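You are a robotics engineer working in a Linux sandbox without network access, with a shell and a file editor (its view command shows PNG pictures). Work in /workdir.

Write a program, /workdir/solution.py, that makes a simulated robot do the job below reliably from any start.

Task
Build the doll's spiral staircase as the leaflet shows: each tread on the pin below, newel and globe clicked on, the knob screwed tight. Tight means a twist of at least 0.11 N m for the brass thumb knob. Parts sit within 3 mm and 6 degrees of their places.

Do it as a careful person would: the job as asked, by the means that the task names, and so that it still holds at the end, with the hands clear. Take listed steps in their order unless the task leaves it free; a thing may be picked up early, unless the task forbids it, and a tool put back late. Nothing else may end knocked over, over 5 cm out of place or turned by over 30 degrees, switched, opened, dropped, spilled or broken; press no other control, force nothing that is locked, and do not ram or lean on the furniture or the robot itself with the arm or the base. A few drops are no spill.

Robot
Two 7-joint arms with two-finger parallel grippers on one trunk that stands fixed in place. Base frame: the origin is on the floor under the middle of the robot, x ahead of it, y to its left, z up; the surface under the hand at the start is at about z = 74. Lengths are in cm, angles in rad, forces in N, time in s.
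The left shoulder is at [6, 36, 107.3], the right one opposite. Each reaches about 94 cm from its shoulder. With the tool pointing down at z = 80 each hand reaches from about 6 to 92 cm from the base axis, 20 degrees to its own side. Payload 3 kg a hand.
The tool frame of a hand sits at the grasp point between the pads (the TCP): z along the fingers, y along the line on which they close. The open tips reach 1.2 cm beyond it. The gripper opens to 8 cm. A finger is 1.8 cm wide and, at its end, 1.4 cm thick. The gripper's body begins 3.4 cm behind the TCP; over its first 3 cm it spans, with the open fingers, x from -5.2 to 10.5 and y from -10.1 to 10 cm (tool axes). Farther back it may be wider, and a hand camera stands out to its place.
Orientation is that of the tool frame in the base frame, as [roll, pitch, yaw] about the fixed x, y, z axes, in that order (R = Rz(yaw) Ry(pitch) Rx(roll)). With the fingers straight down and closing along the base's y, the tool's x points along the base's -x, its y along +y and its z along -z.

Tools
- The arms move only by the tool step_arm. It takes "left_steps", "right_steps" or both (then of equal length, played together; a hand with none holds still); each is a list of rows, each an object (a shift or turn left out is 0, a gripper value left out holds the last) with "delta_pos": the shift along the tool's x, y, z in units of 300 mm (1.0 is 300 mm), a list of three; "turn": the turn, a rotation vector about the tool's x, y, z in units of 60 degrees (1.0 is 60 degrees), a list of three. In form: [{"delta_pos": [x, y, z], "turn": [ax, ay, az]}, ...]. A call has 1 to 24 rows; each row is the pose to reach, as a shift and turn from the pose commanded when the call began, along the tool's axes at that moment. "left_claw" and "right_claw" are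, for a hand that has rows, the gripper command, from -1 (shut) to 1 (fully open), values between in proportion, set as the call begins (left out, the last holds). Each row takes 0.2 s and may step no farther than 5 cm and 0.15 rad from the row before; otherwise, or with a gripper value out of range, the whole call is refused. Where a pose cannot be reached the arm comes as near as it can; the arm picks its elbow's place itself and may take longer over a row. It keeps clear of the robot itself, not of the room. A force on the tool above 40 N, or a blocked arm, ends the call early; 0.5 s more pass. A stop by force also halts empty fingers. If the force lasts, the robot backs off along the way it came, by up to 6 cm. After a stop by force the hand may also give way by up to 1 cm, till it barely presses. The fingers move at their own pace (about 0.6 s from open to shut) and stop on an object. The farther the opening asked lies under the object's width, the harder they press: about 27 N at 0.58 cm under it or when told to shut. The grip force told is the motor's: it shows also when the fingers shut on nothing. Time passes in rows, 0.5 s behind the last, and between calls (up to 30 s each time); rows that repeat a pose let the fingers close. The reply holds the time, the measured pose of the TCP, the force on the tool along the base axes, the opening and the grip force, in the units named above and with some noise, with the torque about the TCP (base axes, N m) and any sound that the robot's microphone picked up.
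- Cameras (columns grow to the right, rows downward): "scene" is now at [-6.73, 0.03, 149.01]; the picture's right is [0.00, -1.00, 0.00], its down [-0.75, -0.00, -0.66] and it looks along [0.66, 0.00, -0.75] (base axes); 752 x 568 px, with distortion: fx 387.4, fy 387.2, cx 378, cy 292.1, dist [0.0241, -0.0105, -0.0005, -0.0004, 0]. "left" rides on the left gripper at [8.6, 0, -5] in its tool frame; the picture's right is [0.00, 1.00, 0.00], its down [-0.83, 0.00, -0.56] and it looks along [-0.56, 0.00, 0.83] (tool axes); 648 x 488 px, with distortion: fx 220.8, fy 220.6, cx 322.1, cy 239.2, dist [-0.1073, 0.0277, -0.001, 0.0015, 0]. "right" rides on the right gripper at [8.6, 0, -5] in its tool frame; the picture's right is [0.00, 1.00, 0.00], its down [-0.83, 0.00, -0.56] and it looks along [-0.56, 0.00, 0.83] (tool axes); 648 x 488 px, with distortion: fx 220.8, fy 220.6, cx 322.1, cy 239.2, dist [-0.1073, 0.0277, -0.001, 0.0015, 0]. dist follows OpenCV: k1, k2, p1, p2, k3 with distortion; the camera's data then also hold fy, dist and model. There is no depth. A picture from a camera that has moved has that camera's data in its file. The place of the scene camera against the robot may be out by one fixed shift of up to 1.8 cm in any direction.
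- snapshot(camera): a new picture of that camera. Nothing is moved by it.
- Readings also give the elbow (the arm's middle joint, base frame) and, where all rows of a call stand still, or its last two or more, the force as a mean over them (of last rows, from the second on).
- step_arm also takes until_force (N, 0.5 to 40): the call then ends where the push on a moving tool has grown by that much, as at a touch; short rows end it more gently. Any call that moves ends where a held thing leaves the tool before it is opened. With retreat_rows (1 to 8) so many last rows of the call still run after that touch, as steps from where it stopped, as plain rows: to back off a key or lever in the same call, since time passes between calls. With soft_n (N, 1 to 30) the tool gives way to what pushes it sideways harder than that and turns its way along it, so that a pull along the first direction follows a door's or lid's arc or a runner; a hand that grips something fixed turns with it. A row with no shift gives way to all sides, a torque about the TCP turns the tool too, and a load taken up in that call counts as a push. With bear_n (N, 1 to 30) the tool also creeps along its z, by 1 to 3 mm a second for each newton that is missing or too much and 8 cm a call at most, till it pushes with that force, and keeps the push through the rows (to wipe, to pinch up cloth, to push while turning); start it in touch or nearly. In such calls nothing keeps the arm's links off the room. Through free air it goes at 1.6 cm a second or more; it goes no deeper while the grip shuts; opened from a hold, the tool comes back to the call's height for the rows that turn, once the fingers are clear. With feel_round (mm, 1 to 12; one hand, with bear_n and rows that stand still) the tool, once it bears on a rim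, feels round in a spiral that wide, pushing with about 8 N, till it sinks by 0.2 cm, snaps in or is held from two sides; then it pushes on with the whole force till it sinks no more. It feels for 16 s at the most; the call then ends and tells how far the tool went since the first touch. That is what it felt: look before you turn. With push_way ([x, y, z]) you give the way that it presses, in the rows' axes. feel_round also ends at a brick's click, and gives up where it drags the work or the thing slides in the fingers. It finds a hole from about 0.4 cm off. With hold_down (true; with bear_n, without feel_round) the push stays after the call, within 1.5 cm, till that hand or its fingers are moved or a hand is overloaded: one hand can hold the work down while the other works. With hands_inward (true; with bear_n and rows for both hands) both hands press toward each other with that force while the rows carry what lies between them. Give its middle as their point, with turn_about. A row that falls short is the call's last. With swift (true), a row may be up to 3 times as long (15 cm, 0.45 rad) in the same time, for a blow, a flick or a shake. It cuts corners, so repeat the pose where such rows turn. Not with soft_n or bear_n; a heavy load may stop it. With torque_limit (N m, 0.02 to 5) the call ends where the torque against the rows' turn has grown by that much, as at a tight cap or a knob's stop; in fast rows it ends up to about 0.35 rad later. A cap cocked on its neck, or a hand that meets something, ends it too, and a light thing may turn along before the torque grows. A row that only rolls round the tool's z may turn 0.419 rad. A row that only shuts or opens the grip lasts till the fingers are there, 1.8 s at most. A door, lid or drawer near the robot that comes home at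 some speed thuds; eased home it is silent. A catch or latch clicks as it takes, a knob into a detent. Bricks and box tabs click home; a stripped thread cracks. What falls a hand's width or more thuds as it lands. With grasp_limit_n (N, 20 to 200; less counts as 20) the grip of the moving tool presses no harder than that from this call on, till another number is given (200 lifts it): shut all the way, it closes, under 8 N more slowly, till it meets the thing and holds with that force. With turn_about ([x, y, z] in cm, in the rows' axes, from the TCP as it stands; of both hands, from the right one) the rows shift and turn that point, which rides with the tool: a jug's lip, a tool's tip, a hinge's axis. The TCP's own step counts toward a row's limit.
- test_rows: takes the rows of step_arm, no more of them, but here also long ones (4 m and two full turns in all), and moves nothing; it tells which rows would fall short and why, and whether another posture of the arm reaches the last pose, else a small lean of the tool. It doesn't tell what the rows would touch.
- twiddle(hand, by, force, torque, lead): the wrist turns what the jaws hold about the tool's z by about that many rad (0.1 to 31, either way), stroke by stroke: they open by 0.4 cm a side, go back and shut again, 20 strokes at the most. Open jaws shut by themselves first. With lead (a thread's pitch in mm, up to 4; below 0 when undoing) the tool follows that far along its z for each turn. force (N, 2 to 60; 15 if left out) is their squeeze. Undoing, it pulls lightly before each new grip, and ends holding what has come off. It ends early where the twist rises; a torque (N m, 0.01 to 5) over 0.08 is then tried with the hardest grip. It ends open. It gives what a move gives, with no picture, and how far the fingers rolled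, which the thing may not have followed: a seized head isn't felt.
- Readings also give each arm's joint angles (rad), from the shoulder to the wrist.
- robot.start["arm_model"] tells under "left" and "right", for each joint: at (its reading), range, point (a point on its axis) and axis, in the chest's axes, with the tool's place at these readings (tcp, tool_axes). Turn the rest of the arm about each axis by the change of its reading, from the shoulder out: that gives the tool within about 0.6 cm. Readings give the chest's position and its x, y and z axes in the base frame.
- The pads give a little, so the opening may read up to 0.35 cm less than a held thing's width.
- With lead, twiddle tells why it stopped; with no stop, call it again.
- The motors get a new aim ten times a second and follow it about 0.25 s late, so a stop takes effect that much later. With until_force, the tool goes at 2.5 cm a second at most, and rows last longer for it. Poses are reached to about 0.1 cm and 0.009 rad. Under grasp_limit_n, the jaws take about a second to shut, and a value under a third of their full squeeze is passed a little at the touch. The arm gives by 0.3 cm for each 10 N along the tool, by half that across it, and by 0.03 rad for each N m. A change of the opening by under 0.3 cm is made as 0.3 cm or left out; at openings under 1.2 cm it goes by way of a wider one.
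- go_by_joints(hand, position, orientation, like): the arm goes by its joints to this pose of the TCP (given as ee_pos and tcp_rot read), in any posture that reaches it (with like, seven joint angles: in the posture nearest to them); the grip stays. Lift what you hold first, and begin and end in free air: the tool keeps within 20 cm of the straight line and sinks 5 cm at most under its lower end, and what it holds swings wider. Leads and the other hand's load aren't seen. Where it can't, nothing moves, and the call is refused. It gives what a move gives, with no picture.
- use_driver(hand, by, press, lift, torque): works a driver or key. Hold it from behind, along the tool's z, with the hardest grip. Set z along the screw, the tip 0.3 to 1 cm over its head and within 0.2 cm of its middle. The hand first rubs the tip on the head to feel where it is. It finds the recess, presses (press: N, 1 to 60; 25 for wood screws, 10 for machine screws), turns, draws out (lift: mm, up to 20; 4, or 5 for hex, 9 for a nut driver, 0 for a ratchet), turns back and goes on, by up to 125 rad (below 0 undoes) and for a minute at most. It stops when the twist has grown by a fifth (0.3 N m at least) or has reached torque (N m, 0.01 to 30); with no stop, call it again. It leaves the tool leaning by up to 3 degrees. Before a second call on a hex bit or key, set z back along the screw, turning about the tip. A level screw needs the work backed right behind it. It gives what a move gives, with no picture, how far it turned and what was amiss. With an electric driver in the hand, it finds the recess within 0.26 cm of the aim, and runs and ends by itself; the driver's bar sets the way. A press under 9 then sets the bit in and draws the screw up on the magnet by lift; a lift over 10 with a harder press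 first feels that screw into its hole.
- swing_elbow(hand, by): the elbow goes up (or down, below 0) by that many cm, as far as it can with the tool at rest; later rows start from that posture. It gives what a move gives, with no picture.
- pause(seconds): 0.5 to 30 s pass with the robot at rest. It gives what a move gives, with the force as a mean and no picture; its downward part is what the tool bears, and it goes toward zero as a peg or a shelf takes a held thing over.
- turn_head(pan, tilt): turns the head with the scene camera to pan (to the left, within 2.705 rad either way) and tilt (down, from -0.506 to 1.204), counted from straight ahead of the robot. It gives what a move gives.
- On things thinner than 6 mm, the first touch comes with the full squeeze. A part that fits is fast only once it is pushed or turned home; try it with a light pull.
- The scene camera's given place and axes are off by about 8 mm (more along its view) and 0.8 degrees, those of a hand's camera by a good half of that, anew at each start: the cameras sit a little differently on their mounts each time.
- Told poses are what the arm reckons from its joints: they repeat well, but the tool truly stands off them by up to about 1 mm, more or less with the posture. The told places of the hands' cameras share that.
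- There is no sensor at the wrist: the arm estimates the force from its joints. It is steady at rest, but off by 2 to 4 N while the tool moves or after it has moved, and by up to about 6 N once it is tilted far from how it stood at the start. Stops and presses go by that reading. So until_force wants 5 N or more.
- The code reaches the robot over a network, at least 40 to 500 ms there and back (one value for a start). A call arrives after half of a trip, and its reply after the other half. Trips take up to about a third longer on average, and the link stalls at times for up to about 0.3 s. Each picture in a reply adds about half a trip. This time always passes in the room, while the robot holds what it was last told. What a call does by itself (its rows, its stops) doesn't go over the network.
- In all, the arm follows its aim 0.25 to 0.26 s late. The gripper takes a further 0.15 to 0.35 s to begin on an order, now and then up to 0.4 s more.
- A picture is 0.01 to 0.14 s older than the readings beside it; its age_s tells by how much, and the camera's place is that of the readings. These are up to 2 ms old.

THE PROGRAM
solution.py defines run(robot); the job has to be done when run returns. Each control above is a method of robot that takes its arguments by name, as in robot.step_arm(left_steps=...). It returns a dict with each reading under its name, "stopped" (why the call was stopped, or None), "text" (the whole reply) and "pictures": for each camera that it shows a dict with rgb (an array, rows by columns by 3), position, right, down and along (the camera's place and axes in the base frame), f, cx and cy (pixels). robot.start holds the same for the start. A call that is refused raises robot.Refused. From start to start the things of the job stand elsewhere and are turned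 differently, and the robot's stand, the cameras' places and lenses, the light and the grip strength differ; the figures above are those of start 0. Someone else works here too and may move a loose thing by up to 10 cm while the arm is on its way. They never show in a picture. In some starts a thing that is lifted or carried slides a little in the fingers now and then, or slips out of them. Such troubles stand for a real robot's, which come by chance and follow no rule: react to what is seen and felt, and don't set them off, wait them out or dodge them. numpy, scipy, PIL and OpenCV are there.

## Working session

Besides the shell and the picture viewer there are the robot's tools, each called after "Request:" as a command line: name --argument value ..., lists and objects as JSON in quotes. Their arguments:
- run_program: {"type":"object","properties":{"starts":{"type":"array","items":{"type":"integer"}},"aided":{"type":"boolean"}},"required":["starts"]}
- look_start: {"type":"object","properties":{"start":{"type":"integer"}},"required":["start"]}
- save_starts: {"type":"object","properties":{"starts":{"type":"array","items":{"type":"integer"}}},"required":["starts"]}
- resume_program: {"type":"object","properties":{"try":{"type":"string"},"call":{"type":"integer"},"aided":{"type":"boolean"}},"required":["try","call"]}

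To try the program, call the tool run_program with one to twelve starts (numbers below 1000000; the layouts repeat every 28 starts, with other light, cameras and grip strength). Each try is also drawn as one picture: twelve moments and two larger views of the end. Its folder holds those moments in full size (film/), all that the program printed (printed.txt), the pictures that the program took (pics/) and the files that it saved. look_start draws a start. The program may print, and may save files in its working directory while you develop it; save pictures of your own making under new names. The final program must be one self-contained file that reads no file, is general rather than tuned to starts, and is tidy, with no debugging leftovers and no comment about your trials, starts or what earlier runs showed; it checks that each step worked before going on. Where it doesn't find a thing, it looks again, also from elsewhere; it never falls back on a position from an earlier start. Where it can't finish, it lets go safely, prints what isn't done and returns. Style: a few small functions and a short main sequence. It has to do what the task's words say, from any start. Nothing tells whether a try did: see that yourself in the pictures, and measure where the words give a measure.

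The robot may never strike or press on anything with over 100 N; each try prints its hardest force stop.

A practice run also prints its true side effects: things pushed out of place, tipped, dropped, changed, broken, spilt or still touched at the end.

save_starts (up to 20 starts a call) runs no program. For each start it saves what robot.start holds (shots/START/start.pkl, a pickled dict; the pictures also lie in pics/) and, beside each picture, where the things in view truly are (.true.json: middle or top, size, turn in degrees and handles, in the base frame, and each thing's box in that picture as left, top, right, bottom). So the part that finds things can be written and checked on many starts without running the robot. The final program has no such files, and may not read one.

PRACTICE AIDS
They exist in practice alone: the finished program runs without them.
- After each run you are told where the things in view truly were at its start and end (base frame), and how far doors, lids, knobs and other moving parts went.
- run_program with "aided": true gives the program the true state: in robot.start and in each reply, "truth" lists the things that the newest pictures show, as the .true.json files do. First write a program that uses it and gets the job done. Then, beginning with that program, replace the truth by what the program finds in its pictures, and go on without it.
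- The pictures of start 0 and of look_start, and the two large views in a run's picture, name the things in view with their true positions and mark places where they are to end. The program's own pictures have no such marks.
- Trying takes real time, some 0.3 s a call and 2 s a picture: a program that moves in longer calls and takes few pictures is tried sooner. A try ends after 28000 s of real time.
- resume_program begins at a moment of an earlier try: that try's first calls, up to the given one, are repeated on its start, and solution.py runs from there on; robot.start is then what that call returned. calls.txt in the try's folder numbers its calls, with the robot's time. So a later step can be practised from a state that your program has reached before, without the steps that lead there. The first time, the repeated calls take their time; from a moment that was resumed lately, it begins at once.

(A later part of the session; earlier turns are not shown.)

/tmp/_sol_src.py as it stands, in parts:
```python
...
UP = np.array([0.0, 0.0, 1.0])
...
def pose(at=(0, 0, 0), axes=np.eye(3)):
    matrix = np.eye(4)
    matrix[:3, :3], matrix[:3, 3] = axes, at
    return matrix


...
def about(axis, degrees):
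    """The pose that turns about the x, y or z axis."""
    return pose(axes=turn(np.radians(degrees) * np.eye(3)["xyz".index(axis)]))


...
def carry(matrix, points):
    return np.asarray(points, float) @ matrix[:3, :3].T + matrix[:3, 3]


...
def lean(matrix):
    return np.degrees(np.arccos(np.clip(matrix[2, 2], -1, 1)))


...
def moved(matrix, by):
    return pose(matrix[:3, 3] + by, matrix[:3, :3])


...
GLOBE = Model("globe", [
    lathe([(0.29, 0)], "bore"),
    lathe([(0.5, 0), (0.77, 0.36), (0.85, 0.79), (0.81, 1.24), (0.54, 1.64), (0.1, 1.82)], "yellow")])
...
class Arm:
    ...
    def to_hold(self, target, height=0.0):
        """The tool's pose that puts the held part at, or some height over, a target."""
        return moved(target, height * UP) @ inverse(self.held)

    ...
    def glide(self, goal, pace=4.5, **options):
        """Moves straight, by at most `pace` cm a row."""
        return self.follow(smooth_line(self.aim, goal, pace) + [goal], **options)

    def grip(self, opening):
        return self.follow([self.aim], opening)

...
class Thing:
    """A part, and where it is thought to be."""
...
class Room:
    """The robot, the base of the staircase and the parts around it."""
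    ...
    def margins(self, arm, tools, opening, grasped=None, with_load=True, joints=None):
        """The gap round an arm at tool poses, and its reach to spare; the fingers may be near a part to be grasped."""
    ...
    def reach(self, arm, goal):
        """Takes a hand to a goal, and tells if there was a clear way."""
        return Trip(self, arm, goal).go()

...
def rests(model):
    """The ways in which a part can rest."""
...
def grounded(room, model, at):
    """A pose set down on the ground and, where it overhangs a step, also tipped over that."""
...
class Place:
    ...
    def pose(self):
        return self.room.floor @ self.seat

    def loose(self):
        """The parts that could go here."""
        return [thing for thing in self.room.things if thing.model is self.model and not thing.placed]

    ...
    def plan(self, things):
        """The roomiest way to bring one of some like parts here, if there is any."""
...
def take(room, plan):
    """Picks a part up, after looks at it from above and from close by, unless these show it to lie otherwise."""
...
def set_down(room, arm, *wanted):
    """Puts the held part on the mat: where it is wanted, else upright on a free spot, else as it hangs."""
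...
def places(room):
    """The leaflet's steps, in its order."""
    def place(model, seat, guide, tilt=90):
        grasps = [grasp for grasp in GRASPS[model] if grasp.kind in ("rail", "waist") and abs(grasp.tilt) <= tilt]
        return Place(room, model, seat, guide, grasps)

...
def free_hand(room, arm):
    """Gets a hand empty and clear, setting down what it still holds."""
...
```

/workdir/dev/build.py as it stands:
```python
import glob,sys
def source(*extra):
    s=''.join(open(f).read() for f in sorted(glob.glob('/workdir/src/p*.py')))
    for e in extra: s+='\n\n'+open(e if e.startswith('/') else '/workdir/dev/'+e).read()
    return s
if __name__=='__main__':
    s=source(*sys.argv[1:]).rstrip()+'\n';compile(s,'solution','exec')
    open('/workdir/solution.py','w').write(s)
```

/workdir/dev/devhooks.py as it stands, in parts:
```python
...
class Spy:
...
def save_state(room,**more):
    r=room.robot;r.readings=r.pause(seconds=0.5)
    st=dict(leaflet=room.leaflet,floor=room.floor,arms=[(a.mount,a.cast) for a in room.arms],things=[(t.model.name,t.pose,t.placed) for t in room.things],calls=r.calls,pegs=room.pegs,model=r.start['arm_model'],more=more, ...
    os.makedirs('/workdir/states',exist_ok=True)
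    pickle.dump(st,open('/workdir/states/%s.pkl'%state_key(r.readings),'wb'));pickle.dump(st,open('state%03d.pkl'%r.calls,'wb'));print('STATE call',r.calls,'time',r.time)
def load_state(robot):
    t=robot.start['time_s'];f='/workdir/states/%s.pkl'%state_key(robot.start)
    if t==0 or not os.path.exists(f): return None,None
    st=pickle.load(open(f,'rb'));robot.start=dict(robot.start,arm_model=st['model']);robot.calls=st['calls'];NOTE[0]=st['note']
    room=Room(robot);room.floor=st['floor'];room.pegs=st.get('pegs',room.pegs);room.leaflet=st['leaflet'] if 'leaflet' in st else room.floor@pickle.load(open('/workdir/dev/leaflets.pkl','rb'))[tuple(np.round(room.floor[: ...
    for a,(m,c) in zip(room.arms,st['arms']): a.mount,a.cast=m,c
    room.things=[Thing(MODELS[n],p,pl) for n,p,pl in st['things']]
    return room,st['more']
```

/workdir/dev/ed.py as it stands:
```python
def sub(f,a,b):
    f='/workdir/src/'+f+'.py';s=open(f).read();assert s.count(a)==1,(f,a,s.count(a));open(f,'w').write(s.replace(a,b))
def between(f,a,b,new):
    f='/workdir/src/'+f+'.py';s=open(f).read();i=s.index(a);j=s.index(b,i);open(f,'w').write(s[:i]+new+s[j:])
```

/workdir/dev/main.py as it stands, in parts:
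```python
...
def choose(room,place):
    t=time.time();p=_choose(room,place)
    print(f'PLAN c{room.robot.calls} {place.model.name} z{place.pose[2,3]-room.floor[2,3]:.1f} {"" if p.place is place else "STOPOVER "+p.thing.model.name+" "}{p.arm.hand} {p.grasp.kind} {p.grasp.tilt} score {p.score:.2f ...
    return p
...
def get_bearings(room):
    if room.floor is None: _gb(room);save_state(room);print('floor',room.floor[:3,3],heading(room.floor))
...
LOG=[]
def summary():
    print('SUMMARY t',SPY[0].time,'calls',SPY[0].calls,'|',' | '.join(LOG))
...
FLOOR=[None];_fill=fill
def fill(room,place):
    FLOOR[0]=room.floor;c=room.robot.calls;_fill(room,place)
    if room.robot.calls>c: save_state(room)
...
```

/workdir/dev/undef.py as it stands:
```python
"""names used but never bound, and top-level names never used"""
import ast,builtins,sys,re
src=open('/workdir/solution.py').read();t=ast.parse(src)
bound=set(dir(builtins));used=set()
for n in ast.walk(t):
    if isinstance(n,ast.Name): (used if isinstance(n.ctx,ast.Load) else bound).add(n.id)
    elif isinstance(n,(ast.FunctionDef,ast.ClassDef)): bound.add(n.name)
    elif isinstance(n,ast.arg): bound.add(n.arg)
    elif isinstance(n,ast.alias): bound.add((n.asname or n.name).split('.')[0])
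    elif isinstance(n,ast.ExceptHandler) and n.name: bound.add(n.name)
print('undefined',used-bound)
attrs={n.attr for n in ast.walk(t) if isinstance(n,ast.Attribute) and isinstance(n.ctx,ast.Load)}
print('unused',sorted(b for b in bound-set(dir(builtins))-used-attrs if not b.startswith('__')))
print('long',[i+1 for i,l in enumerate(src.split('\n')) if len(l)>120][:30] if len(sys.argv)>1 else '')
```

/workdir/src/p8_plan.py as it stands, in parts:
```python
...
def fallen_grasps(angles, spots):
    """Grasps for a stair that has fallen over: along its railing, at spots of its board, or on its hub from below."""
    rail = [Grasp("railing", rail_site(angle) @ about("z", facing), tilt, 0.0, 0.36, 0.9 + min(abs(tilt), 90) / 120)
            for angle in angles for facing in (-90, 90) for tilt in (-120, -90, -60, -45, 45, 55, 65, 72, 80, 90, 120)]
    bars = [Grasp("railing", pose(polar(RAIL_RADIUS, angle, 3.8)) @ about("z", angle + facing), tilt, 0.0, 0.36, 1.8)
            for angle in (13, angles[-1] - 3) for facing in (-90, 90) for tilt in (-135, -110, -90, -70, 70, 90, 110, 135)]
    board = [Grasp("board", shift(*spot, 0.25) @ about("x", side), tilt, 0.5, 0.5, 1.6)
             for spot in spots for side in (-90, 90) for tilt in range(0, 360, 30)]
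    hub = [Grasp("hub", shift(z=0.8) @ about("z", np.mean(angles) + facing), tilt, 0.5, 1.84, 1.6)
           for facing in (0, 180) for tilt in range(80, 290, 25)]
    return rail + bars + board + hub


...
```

View /tmp/a.png

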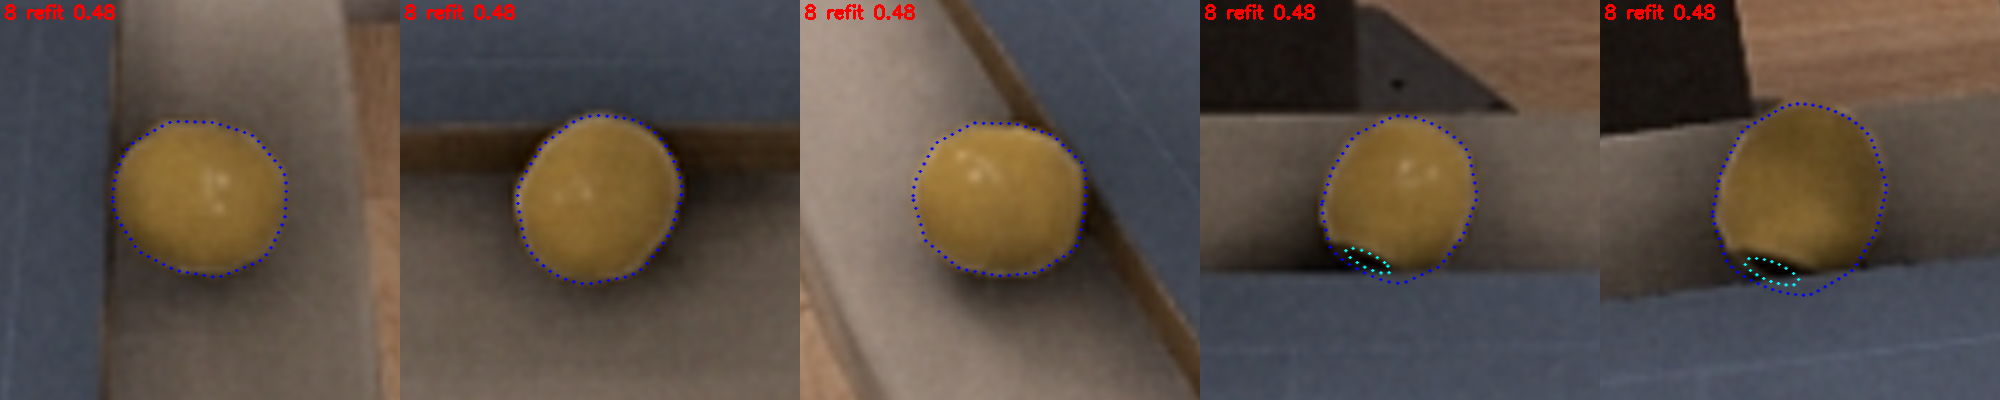

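```bash
cd /workdir; python - <<'EOF'
import sys;sys.path.insert(0,'/workdir/dev')
from ed import *
sub('p8_plan','about("x", side), tilt, 0.5, 0.5, 1.6)','about("x", side), tilt, 0.75, 0.5, 1.6)')
EOF
cat > dev/drop2.py <<'EOF'
class Enough(Exception): pass
def odd_truth(robot):
    T={}
    for (n,c),t in robot.truth.items():
        if t.get('tilt',0)>25: T[n,tuple(np.round(c))]=t
    robot.truth.clear()
    return ' '.join(f"{t['name'][-7:]}{t['centre']}L{t['tilt']}" for t in T.values())
def lying(room): return [t for t in room.things if not t.placed and not t.model.round and lean(t.pose)>40]
def tip(room,place,rng):
    for _ in range(4):
        room.known.clear();plan=place.plan(place.loose()) or choose(room,place)
        if not take(room,plan): continue
        if plan.thing.model is not place.model: set_down(room,plan.arm,plan.target);continue
        arm=plan.arm;model=place.model;R=[r for r in rests(model) if lean(r)>60]
        for _ in range(400):
            r=R[rng.integers(len(R))];xy=np.array([rng.uniform(-15,4),rng.uniform(-30,30)])
            at=next(grounded(room,model,pose(carry(room.floor,(*xy,0)))@about('z',rng.uniform(0,360))@r))
            goal=arm.to_hold(at,rng.uniform(1,4))
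            if np.min(room.margins(arm,[goal],arm.wide))>.8 and room.reach(arm,goal): break
        print('DROP c%d'%room.robot.calls,model.name,(arm.pose@arm.held)[:3,3].round(1),r[2,:3].round(2));LOG.append('DROP '+model.name)
        arm.load=None;arm.grip(5);room.robot.pause(seconds=2);room.robot.truth.clear();arm.glide(moved(arm.pose,6*UP),1.0)
        for a in room.arms: free_hand(room,a)
        look_again(room,place);print('TRUE',odd_truth(room.robot));save_state(room)
        return
_look=look_again;LOOKS=[0]
def look_again(room,place):
    LOOKS[0]+=1
    if LOOKS[0]>3: raise Enough()
    _look(room,place)
def run(robot):
    rng=np.random.default_rng(int(abs(robot.start['left_ee_pos'][1]*100+robot.start['right_ee_pos'][0]*10000)))
    robot=Spy(robot);room=Room(robot);get_bearings(room);steps=list(places(room));room.finished=[Thing(p.model,p.pose) for p in steps];FLOOR[0]=room.floor
    todo=[('d',3),('d',14 if rng.random()<.5 else 4),('d',4),('d',5)];k2=3
    if any(t.model is GLOBE and lean(t.pose)>20 for t in room.things): todo=[('',1),('',2)]+todo
    for what,k in todo:
        LOOKS[0]=0;place=steps[k]
        try:
            if what:
                tip(room,steps[14] if k==14 else steps[k2],rng);place=steps[k2];k2+=1;LOG.append('lying %d'%len(lying(room)))
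            fill(room,place)
            LOG.append('OK'+' but lying'*len(lying(room)))
        except (Trouble,Enough):
            LOG.append('GAVE UP')
            for a in room.arms:
                with contextlib.suppress(Trouble): free_hand(room,a)
            if what: break
        if robot.time>800: break
    summary()
EOF
python dev/build.py devhooks.py main.py drop2.py; python dev/undef.py
```

```text
undefined set()
unused ['SAVED', '_']
long 
```

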